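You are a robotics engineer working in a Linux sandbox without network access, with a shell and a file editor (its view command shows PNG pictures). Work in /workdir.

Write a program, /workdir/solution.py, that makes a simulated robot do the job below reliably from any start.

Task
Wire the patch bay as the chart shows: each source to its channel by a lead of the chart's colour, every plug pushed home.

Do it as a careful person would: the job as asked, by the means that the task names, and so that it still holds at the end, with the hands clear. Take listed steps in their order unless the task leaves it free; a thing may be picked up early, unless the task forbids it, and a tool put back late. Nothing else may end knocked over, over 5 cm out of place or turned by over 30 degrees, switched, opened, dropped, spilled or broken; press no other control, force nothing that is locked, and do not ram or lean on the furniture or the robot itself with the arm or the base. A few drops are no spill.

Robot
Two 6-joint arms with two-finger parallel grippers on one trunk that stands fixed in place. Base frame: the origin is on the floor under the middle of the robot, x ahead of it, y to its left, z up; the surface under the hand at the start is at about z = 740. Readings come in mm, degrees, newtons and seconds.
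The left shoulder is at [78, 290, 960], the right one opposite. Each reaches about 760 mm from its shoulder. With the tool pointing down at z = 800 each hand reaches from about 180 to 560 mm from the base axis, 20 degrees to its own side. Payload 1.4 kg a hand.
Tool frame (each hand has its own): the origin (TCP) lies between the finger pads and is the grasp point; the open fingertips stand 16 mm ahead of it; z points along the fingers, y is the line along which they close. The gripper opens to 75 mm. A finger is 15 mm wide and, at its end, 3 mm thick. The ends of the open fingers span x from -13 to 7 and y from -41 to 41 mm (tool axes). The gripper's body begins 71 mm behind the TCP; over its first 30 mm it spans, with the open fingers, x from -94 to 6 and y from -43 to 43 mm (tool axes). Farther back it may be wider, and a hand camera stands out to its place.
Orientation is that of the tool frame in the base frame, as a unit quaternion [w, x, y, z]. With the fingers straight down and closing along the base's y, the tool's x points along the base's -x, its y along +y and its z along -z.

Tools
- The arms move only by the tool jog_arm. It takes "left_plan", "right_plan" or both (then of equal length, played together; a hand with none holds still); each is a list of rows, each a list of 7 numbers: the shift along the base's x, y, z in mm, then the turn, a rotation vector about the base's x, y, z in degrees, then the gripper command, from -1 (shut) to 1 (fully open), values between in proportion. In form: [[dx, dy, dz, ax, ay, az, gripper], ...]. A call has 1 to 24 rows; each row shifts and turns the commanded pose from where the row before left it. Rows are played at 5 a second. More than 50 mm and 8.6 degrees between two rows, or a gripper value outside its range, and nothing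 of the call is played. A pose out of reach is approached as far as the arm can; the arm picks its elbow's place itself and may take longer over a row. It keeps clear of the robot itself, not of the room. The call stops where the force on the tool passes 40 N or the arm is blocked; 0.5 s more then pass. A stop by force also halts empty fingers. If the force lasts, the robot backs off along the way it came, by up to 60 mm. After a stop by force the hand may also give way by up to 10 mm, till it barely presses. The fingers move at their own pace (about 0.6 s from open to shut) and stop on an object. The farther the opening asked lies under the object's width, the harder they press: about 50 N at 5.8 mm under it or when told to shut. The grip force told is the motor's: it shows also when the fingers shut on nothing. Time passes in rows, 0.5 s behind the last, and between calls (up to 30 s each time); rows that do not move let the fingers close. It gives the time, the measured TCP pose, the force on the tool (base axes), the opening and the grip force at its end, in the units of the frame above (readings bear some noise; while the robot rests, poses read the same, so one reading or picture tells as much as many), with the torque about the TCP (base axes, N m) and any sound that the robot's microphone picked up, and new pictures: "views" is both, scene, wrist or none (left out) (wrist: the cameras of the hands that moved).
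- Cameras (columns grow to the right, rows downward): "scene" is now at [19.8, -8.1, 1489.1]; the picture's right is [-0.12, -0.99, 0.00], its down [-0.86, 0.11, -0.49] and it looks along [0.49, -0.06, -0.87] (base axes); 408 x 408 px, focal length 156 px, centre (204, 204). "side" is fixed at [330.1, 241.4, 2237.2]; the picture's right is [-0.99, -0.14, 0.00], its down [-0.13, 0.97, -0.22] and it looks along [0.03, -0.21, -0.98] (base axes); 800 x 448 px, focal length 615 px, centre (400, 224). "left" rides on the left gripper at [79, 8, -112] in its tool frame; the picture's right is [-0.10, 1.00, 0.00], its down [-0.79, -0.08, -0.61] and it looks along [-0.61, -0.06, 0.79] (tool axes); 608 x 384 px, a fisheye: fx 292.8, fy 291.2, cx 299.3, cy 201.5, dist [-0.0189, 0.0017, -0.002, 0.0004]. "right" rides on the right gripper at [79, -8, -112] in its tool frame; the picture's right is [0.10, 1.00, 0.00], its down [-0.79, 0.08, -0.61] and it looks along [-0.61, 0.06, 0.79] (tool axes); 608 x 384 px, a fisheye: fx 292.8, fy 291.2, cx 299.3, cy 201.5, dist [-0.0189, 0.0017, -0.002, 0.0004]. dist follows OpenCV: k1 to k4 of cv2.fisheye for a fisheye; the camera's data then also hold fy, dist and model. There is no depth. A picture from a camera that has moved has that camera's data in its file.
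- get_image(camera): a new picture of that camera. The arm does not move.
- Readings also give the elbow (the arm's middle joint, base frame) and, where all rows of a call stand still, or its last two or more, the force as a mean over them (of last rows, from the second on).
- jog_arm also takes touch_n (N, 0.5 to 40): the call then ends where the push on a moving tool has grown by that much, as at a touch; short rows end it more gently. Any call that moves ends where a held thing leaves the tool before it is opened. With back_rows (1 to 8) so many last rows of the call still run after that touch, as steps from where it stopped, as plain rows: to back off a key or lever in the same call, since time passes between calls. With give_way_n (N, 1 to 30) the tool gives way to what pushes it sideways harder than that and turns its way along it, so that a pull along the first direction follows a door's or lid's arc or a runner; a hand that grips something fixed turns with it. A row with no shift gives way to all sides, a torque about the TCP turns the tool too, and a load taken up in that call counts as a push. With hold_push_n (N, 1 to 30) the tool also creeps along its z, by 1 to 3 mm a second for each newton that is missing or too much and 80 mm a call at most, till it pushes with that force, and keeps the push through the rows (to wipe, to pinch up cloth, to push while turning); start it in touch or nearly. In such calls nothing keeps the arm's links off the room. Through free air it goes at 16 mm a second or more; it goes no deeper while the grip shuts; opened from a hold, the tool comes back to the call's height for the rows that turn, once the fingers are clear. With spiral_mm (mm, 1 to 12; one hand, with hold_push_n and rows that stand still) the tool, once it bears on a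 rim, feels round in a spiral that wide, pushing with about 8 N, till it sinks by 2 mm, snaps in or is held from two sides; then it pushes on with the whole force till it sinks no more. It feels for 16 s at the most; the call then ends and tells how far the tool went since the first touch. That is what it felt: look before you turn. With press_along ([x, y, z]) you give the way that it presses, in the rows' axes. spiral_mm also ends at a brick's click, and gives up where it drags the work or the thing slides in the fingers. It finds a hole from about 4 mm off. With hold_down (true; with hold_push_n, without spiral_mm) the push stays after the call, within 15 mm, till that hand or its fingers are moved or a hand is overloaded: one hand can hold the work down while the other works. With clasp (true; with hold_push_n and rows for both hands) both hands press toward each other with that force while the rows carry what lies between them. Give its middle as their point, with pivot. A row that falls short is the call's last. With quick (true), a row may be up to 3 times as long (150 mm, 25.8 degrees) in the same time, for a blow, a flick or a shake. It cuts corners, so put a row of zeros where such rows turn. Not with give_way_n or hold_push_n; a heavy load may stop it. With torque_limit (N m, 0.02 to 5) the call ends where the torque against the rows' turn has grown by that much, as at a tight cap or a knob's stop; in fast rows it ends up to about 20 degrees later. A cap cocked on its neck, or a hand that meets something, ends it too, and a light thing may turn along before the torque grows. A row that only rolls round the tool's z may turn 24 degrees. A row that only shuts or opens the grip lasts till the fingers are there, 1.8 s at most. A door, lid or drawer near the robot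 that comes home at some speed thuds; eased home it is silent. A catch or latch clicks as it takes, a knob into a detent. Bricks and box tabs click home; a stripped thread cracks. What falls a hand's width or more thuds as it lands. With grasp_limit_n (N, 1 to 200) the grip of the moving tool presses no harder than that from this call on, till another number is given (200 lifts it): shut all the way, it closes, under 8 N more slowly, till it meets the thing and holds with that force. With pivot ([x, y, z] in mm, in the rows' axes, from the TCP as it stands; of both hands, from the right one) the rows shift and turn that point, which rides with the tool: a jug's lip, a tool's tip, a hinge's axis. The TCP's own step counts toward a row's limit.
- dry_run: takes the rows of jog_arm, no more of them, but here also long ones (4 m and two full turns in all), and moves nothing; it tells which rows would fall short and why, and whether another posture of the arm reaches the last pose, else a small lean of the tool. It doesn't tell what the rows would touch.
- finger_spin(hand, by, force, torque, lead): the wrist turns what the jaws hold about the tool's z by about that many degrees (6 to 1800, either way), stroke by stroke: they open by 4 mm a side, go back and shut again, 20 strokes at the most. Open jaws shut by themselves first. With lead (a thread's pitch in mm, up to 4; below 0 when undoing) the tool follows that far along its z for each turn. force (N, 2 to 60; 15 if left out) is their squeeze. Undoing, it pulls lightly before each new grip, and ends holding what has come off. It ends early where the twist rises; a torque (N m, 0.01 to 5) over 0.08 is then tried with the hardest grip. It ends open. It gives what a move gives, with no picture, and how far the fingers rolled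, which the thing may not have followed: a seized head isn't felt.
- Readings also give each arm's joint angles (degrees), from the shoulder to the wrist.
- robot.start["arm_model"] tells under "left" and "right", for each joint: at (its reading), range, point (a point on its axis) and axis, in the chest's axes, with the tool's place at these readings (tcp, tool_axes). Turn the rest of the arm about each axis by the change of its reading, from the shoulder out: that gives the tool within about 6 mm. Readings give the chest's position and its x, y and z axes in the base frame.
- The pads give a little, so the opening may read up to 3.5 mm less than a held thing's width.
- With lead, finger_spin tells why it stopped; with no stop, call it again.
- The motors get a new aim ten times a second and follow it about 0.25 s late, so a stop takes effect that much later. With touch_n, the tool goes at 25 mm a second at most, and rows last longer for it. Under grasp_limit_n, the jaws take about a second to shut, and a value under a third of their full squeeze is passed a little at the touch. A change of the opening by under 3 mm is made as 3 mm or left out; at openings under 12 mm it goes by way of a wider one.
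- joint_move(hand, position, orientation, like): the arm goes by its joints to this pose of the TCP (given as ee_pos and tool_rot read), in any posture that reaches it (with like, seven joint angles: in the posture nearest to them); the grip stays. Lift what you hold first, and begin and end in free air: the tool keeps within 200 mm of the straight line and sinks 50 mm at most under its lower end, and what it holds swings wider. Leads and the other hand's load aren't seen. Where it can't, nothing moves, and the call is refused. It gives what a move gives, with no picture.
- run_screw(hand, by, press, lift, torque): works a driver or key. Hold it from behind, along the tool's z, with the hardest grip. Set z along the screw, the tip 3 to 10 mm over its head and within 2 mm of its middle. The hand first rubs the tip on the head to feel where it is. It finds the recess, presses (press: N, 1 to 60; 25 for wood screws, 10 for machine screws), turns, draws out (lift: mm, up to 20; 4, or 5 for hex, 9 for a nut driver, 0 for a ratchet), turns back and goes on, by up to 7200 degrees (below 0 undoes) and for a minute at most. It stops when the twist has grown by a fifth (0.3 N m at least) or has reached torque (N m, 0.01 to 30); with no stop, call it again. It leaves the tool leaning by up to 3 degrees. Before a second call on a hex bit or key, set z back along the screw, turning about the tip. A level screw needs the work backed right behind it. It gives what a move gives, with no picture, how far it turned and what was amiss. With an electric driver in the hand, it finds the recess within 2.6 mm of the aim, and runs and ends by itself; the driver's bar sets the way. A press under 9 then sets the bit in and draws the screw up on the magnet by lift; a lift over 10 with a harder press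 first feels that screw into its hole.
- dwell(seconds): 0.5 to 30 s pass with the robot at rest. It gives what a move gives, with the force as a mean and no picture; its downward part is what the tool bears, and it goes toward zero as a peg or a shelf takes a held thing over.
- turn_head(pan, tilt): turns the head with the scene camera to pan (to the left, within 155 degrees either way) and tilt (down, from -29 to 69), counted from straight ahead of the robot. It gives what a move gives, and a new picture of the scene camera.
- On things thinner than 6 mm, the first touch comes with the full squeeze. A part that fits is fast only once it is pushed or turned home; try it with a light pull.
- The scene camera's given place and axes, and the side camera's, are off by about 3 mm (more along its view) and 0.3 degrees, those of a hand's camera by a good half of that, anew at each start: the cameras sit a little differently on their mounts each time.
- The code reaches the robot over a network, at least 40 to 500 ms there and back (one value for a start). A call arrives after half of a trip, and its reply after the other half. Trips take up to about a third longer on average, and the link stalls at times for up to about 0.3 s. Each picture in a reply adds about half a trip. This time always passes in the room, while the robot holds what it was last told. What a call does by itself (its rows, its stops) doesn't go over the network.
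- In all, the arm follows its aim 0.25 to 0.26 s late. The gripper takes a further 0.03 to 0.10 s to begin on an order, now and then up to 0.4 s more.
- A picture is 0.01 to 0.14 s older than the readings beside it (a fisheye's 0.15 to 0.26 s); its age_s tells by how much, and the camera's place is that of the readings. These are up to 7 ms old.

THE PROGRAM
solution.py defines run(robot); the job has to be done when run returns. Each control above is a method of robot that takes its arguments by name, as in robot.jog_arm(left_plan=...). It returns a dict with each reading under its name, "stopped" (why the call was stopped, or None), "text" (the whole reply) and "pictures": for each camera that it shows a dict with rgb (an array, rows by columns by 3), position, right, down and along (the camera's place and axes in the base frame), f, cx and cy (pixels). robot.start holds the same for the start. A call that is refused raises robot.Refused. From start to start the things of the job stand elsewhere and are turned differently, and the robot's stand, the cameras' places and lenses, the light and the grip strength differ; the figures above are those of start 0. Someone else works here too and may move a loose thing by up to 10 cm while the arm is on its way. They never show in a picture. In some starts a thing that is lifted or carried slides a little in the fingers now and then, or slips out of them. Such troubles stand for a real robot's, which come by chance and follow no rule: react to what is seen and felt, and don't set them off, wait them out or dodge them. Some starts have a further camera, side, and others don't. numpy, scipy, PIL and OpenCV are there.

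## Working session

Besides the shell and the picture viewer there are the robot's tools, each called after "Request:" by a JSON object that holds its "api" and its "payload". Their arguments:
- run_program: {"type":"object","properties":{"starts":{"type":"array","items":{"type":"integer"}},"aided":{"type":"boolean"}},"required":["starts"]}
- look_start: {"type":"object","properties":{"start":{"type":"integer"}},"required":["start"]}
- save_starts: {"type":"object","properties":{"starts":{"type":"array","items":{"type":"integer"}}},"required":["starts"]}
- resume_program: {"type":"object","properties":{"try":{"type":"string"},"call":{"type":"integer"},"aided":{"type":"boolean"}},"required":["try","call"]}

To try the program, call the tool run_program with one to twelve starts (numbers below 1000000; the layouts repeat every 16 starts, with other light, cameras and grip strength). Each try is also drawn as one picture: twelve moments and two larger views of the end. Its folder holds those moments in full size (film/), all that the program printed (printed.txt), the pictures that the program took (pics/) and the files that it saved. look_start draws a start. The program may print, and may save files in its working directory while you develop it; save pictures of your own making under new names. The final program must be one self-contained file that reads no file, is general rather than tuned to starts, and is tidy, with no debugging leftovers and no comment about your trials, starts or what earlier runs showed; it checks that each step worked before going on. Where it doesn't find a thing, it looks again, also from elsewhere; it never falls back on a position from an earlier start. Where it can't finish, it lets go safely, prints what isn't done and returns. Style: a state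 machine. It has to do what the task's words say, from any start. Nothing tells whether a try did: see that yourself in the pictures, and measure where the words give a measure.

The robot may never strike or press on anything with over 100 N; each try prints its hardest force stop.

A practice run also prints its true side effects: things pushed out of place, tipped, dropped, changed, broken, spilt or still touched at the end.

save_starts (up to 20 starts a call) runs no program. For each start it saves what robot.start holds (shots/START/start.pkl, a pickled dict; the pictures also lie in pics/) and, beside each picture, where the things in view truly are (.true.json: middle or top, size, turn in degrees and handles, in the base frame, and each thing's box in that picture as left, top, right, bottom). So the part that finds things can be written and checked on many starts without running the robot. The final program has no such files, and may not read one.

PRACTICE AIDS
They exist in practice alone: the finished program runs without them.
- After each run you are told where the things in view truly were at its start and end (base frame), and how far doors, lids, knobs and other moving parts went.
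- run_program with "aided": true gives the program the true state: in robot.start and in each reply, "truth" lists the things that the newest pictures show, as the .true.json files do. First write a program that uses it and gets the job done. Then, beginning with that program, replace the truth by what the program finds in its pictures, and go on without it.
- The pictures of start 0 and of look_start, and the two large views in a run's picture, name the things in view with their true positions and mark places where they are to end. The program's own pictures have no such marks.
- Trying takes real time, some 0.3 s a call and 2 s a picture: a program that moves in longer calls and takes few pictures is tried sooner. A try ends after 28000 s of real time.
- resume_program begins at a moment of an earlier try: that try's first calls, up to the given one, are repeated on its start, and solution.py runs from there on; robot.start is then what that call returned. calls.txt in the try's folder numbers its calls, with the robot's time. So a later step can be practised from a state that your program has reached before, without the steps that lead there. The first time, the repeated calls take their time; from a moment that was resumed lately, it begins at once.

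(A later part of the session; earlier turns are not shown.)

View /workdir/work/trace037_0.png

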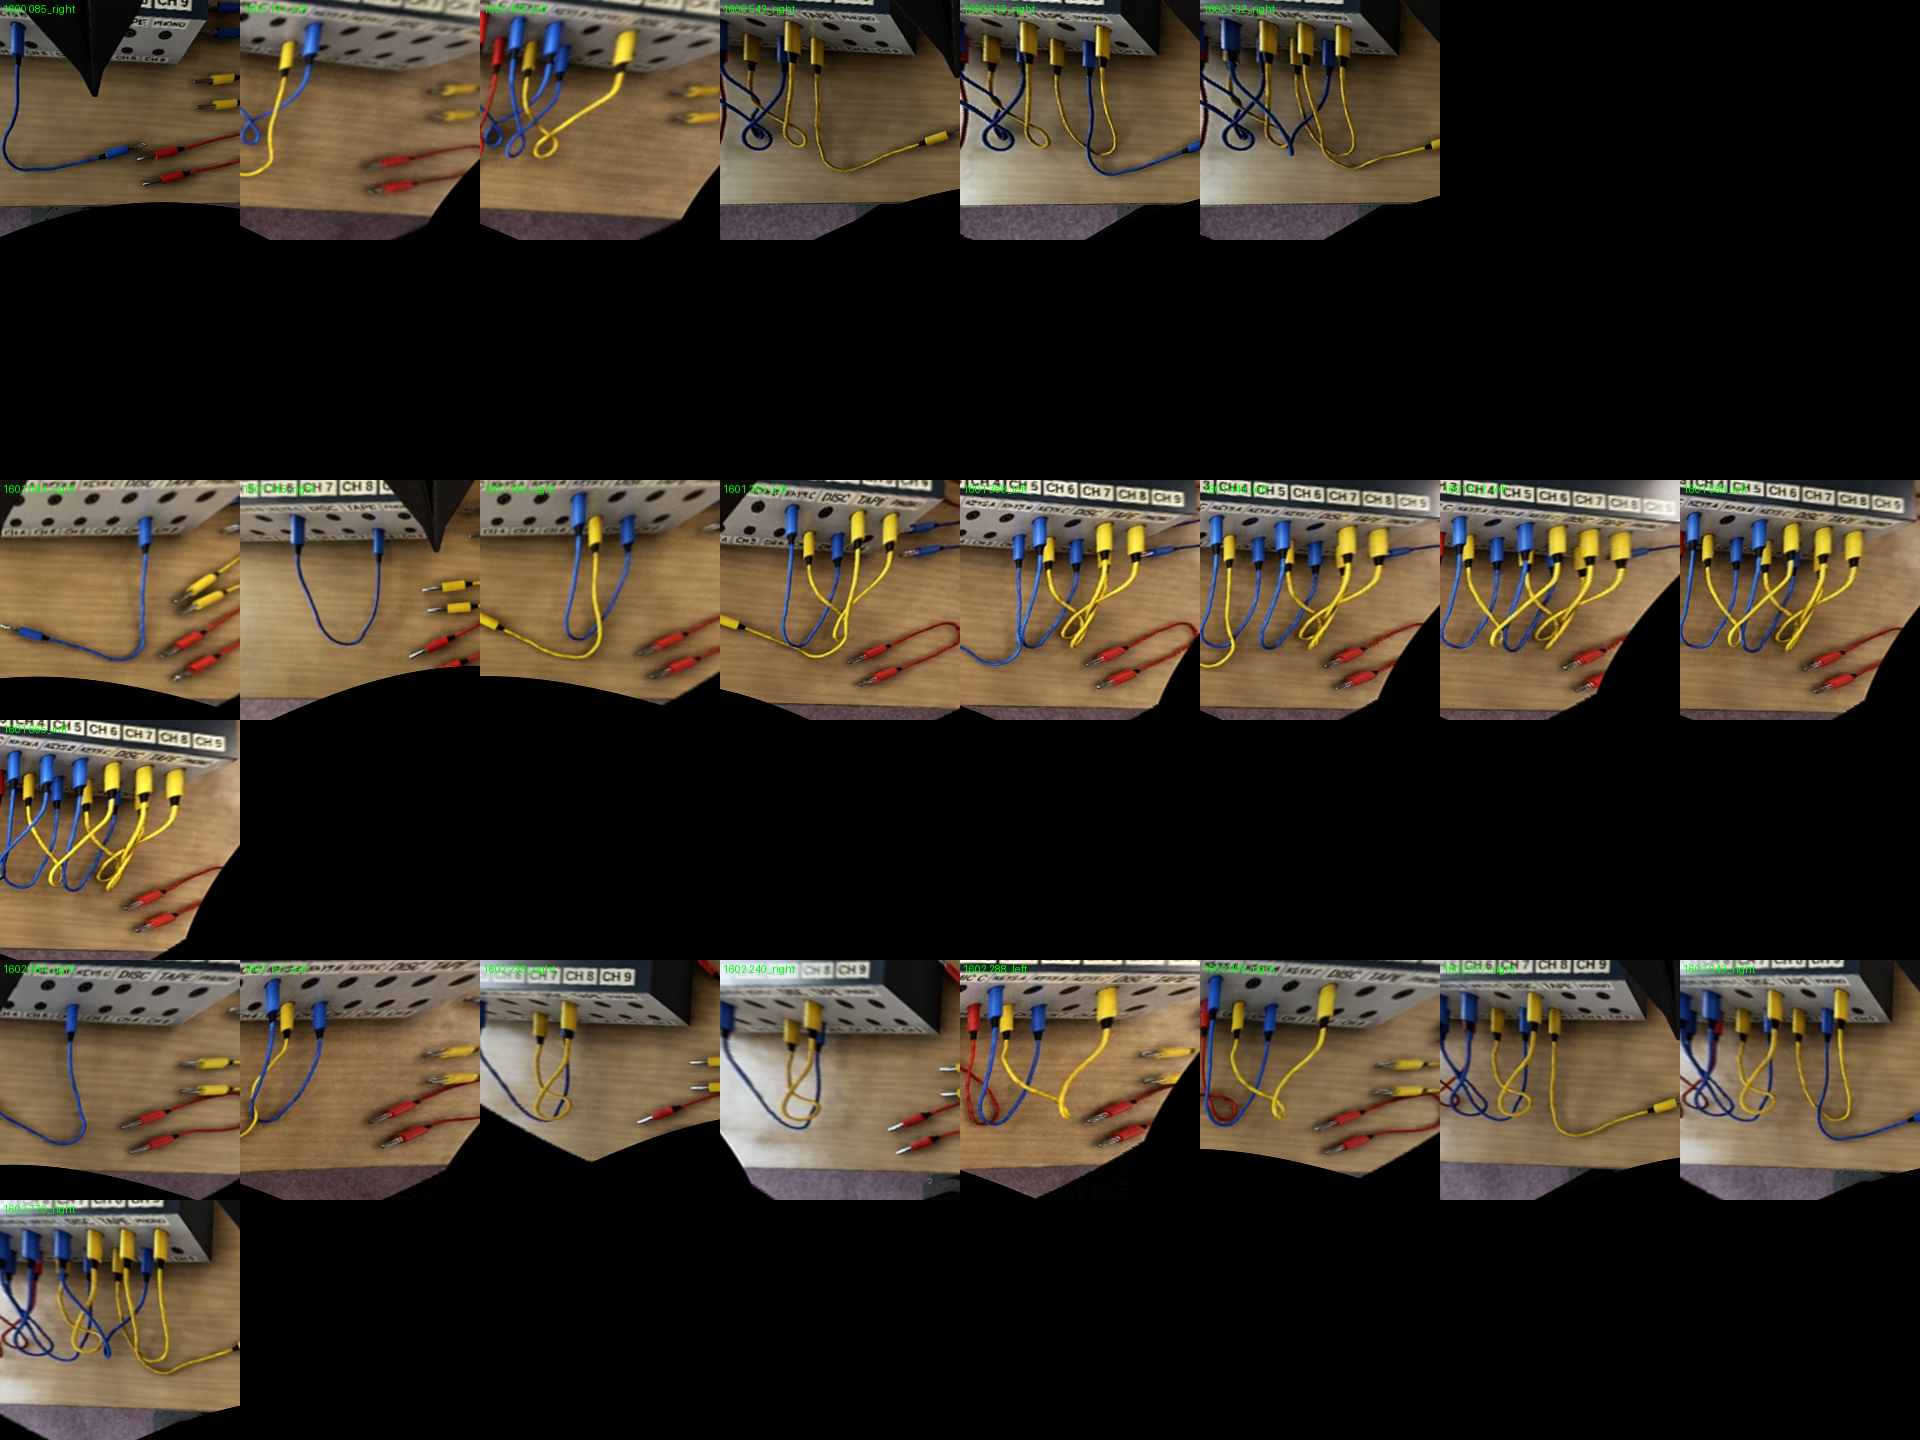

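View /workdir/work/trace037_1.png

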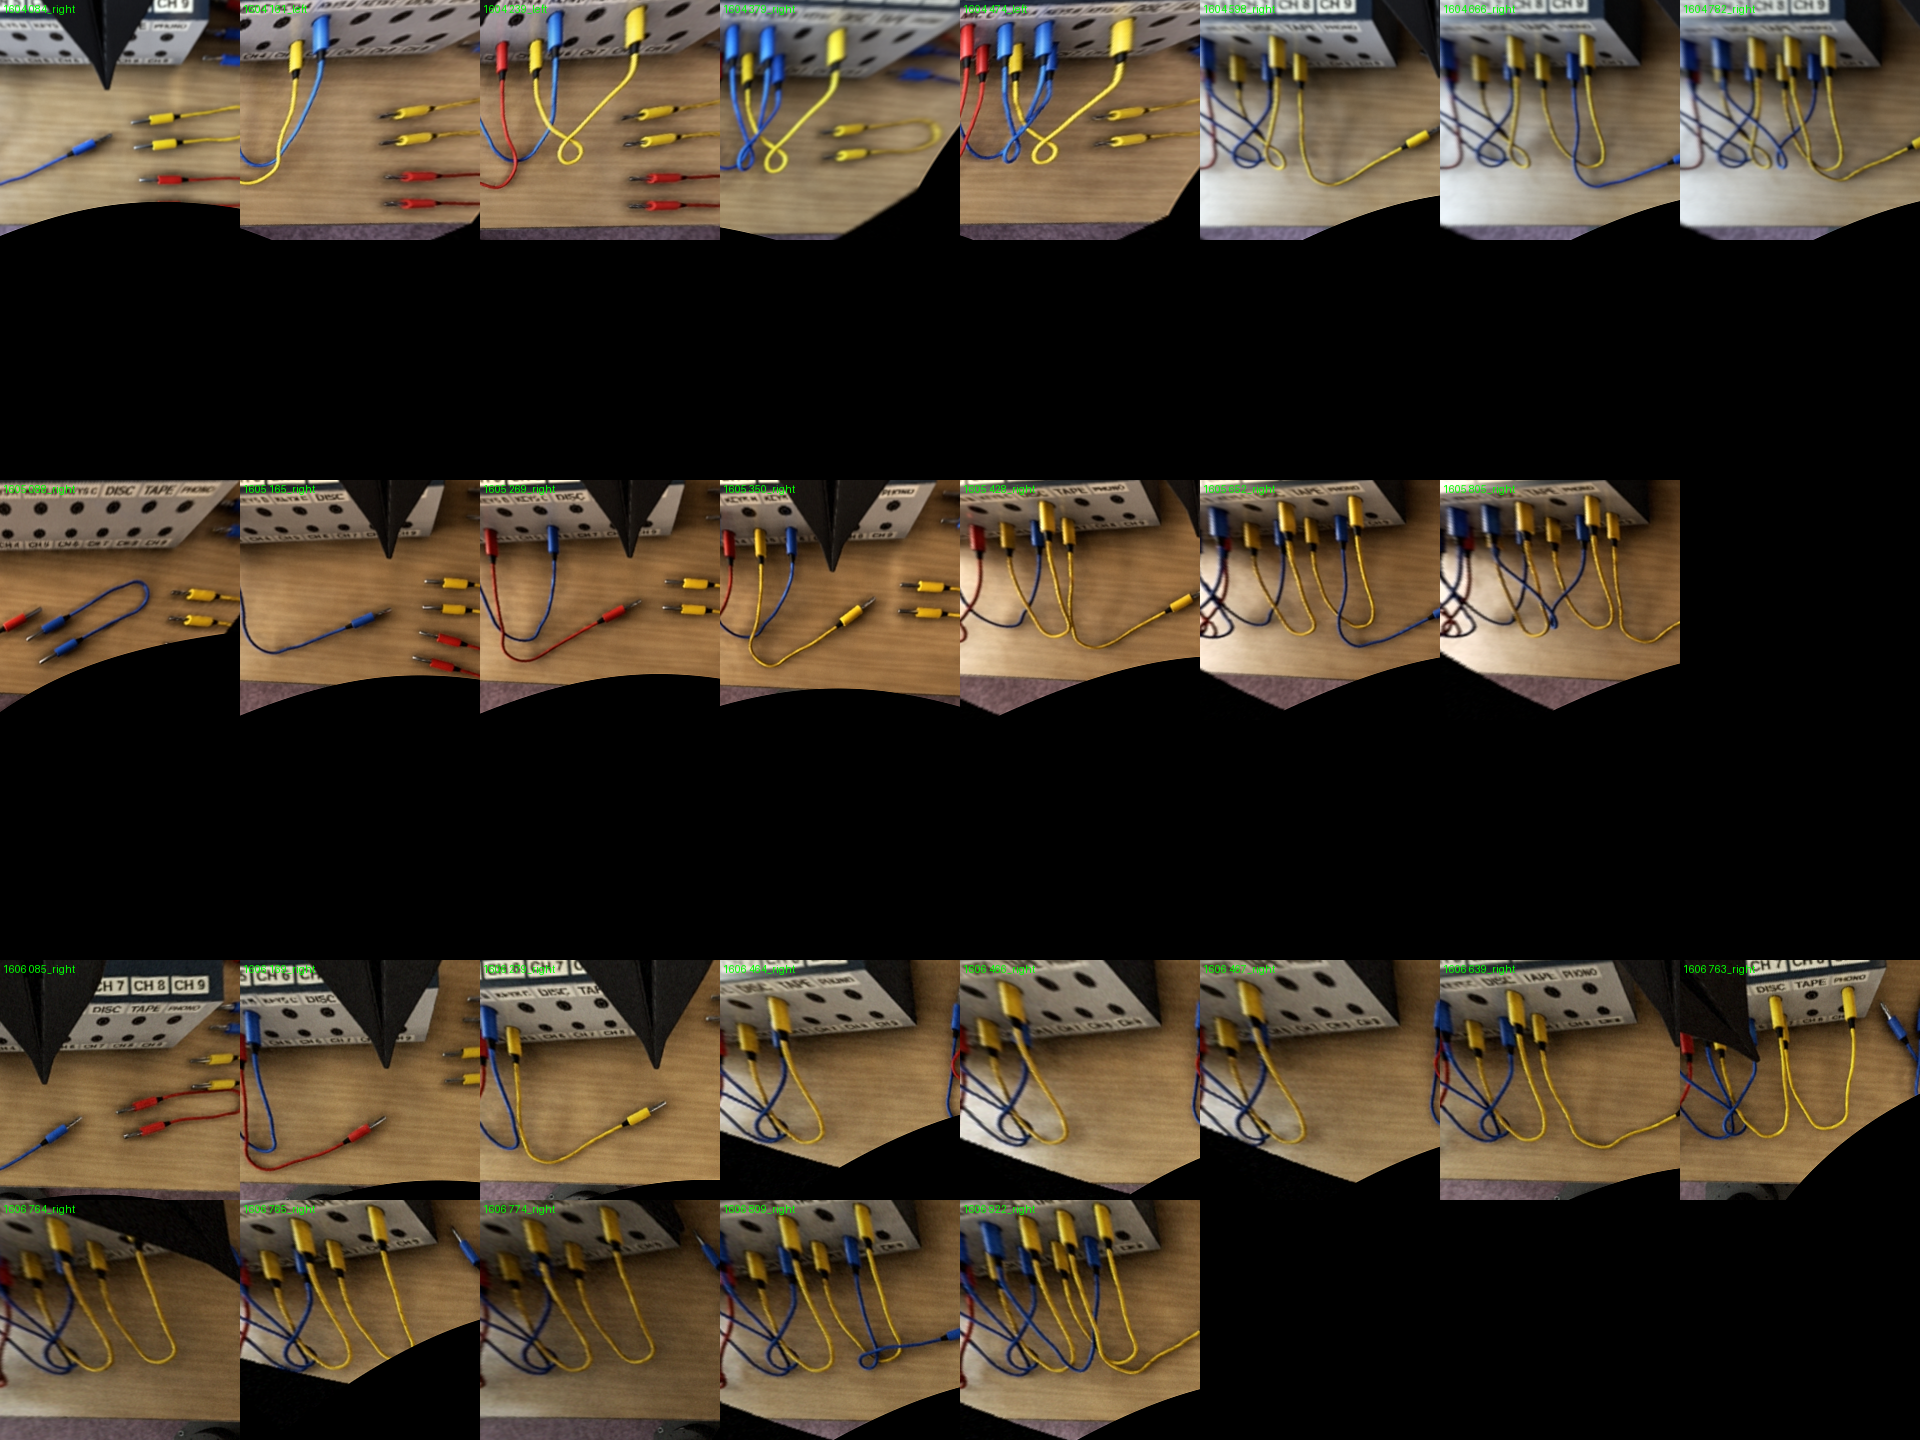

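View /workdir/work/trace037_2.png

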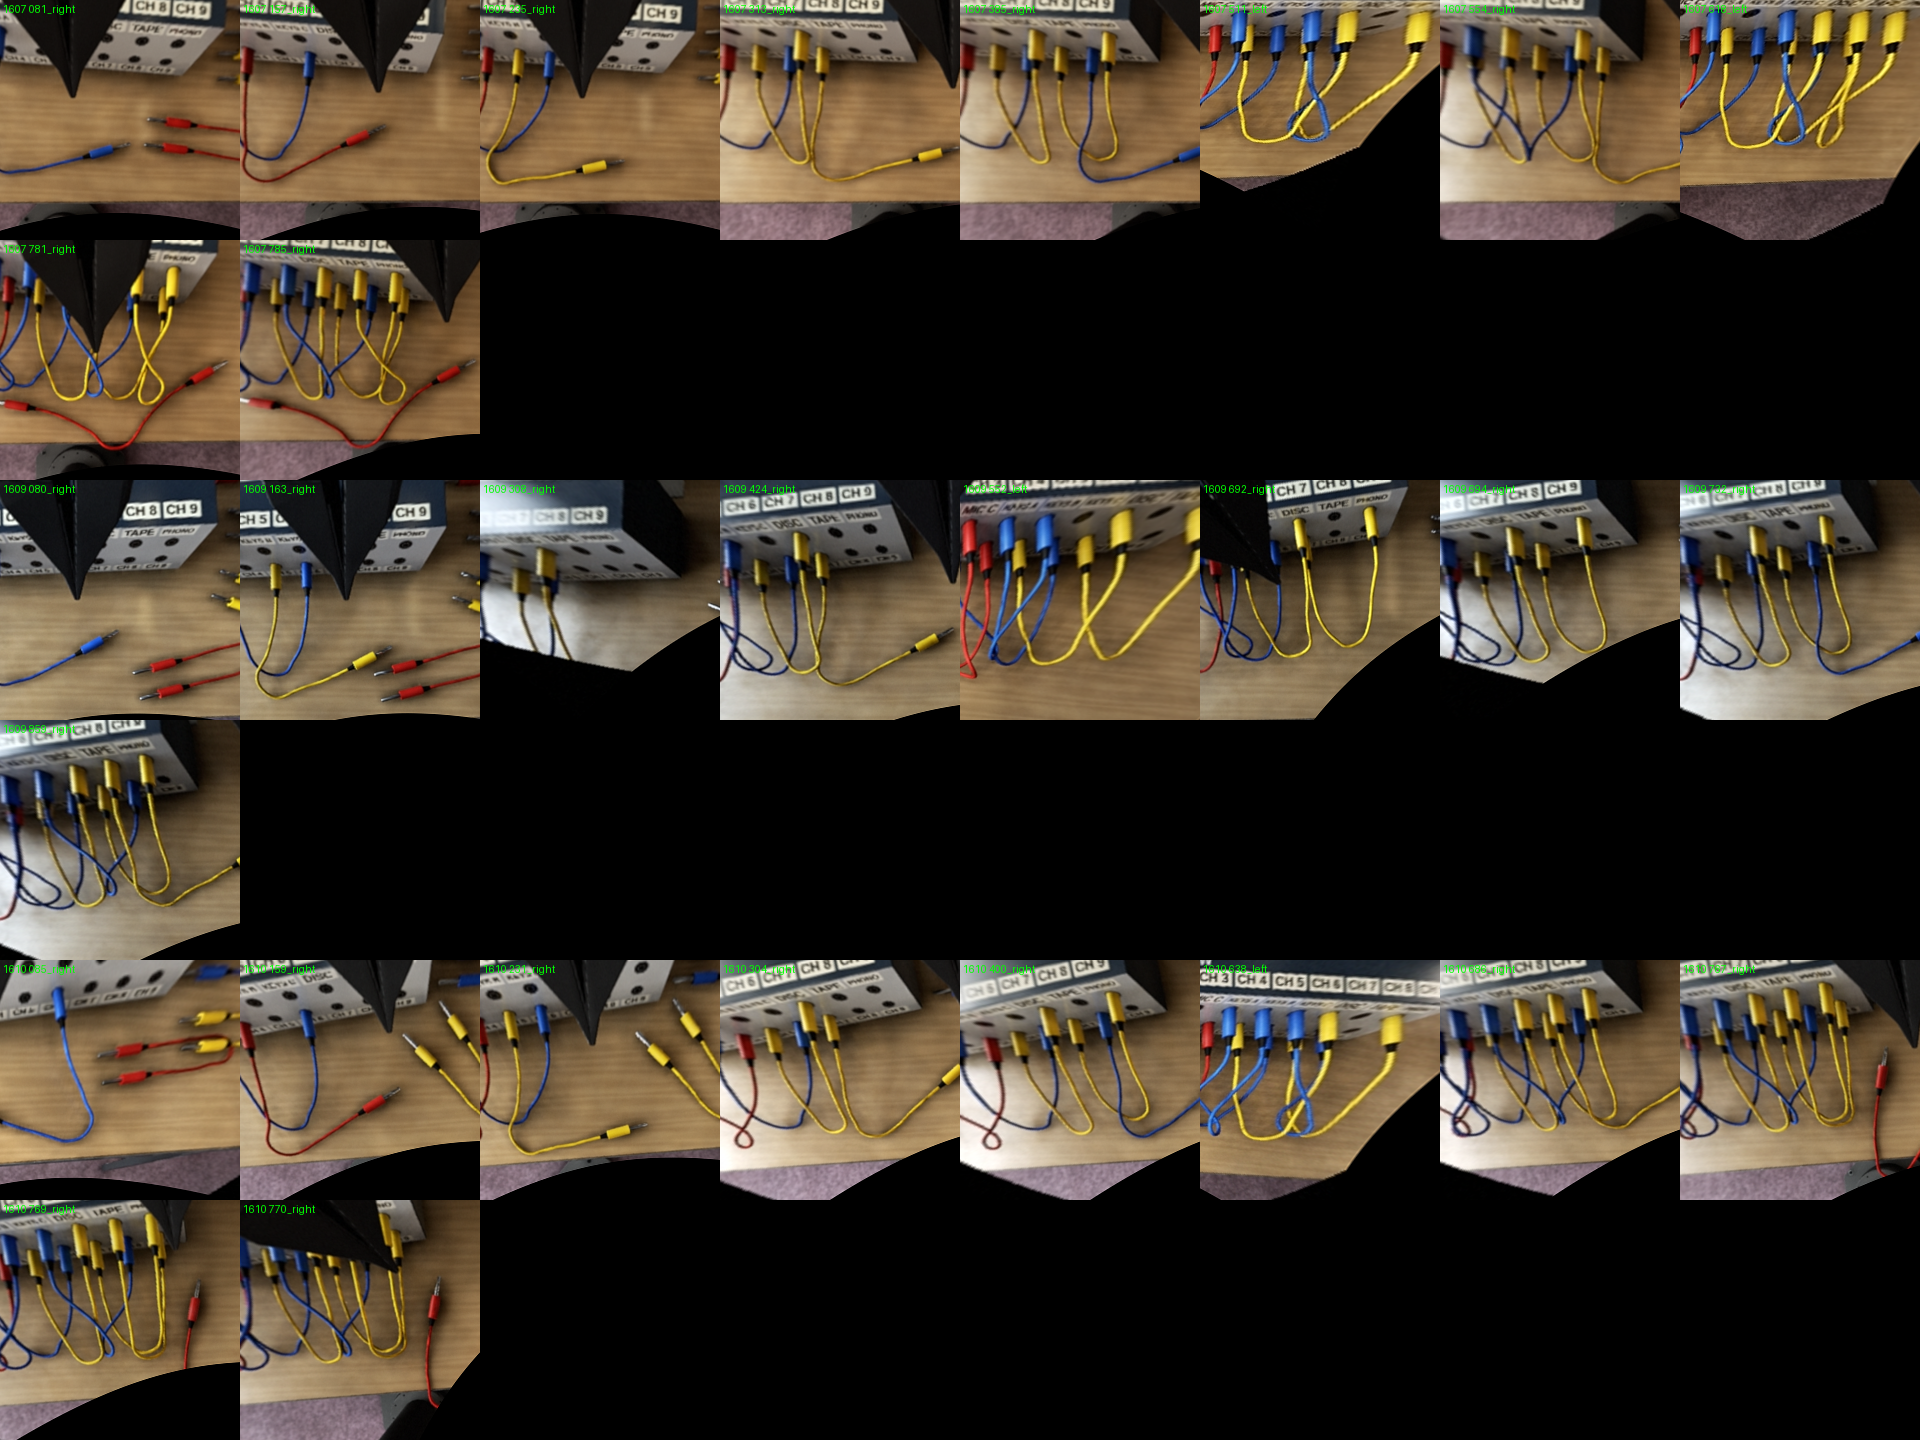

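View /workdir/work/trace037_3.png

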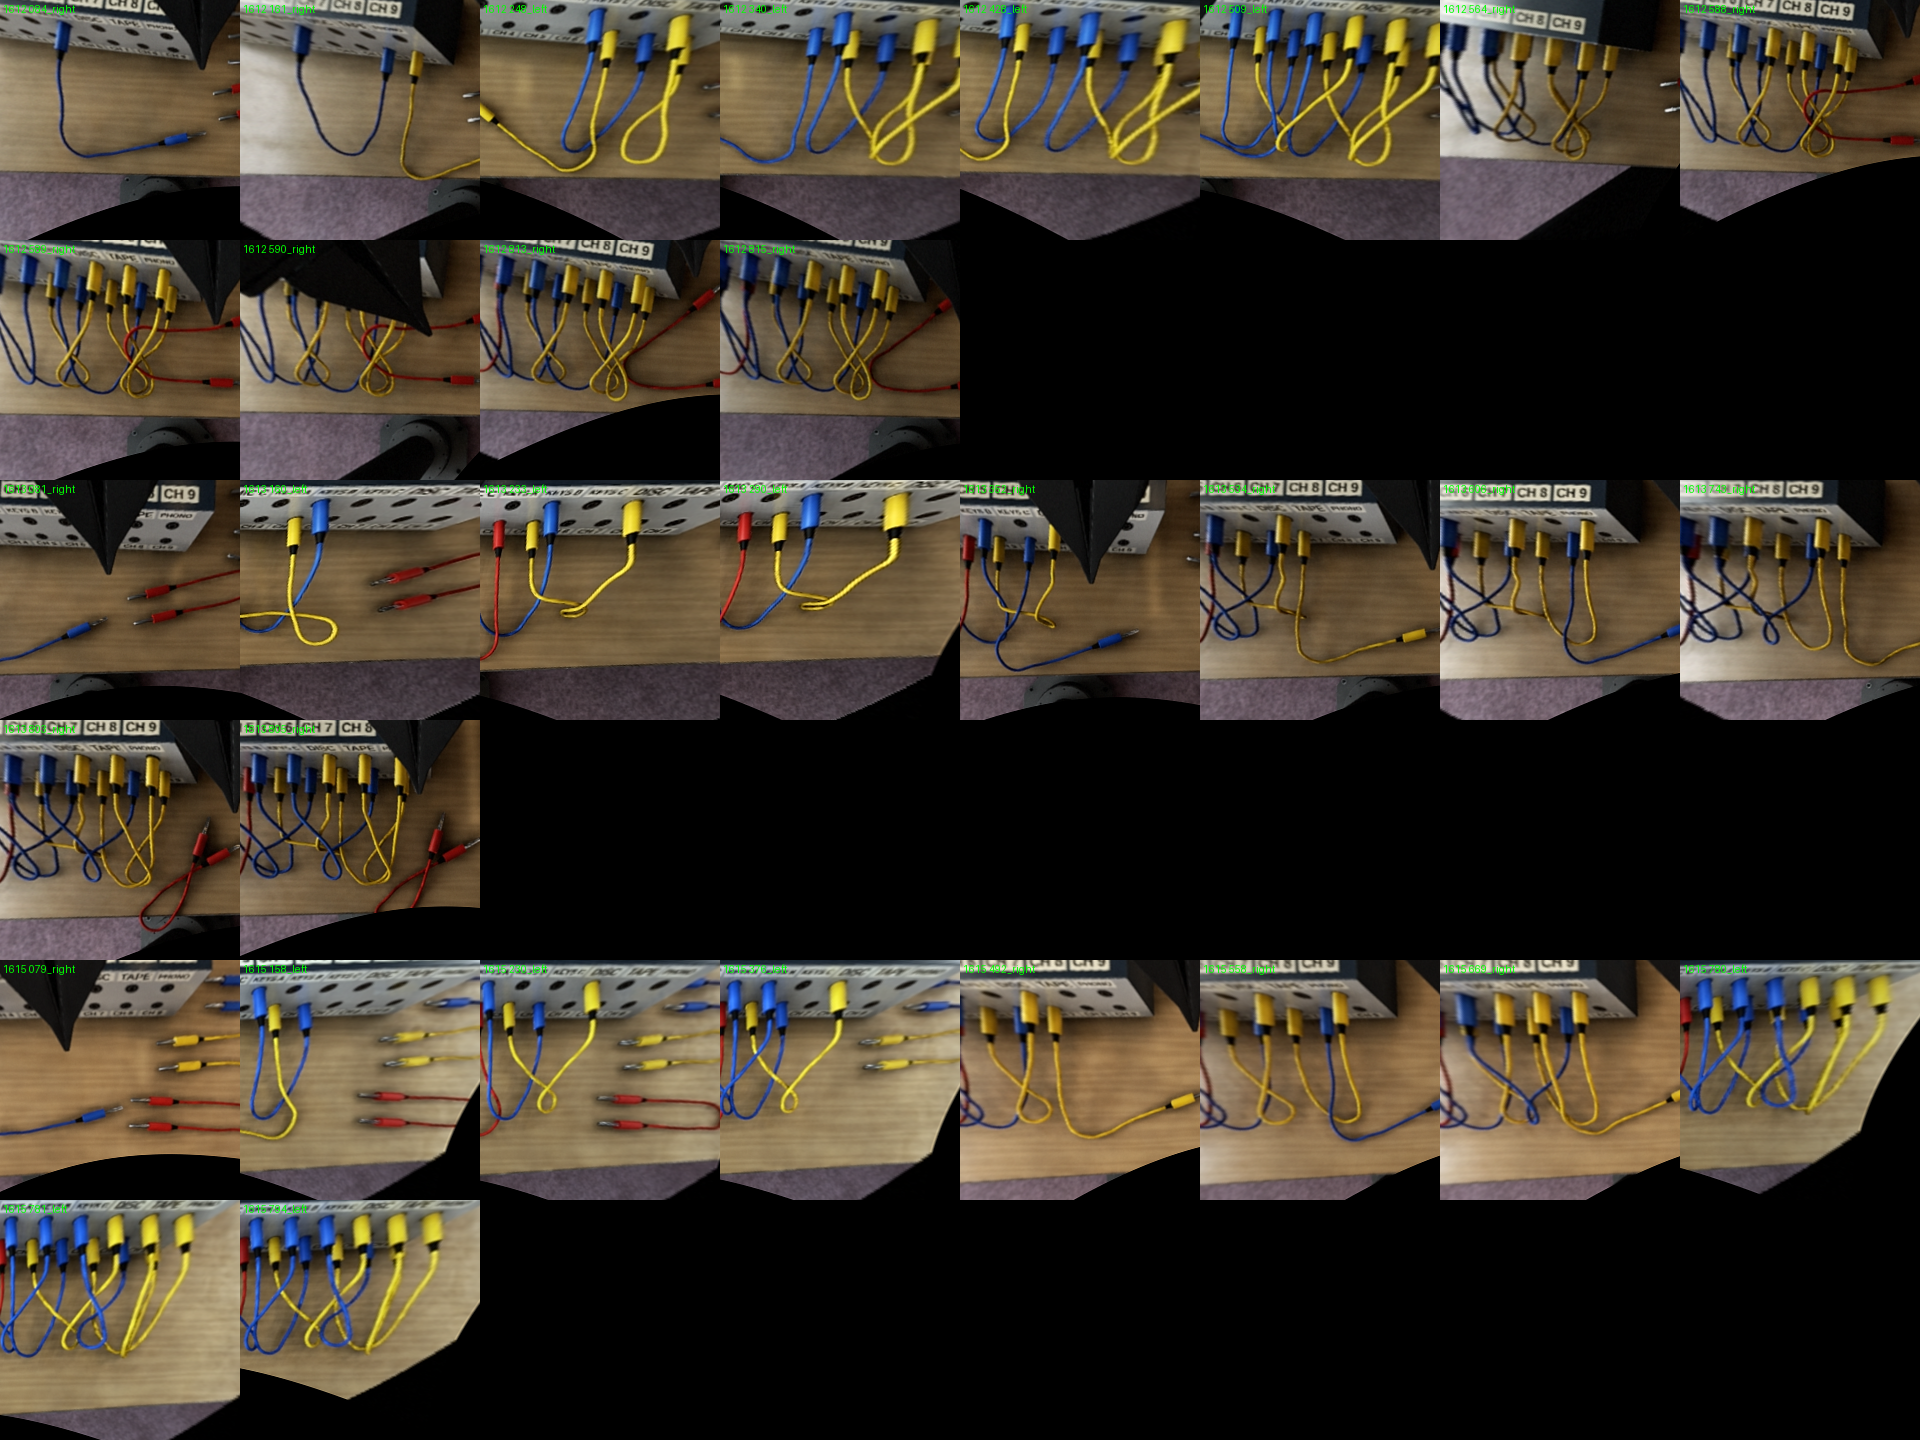

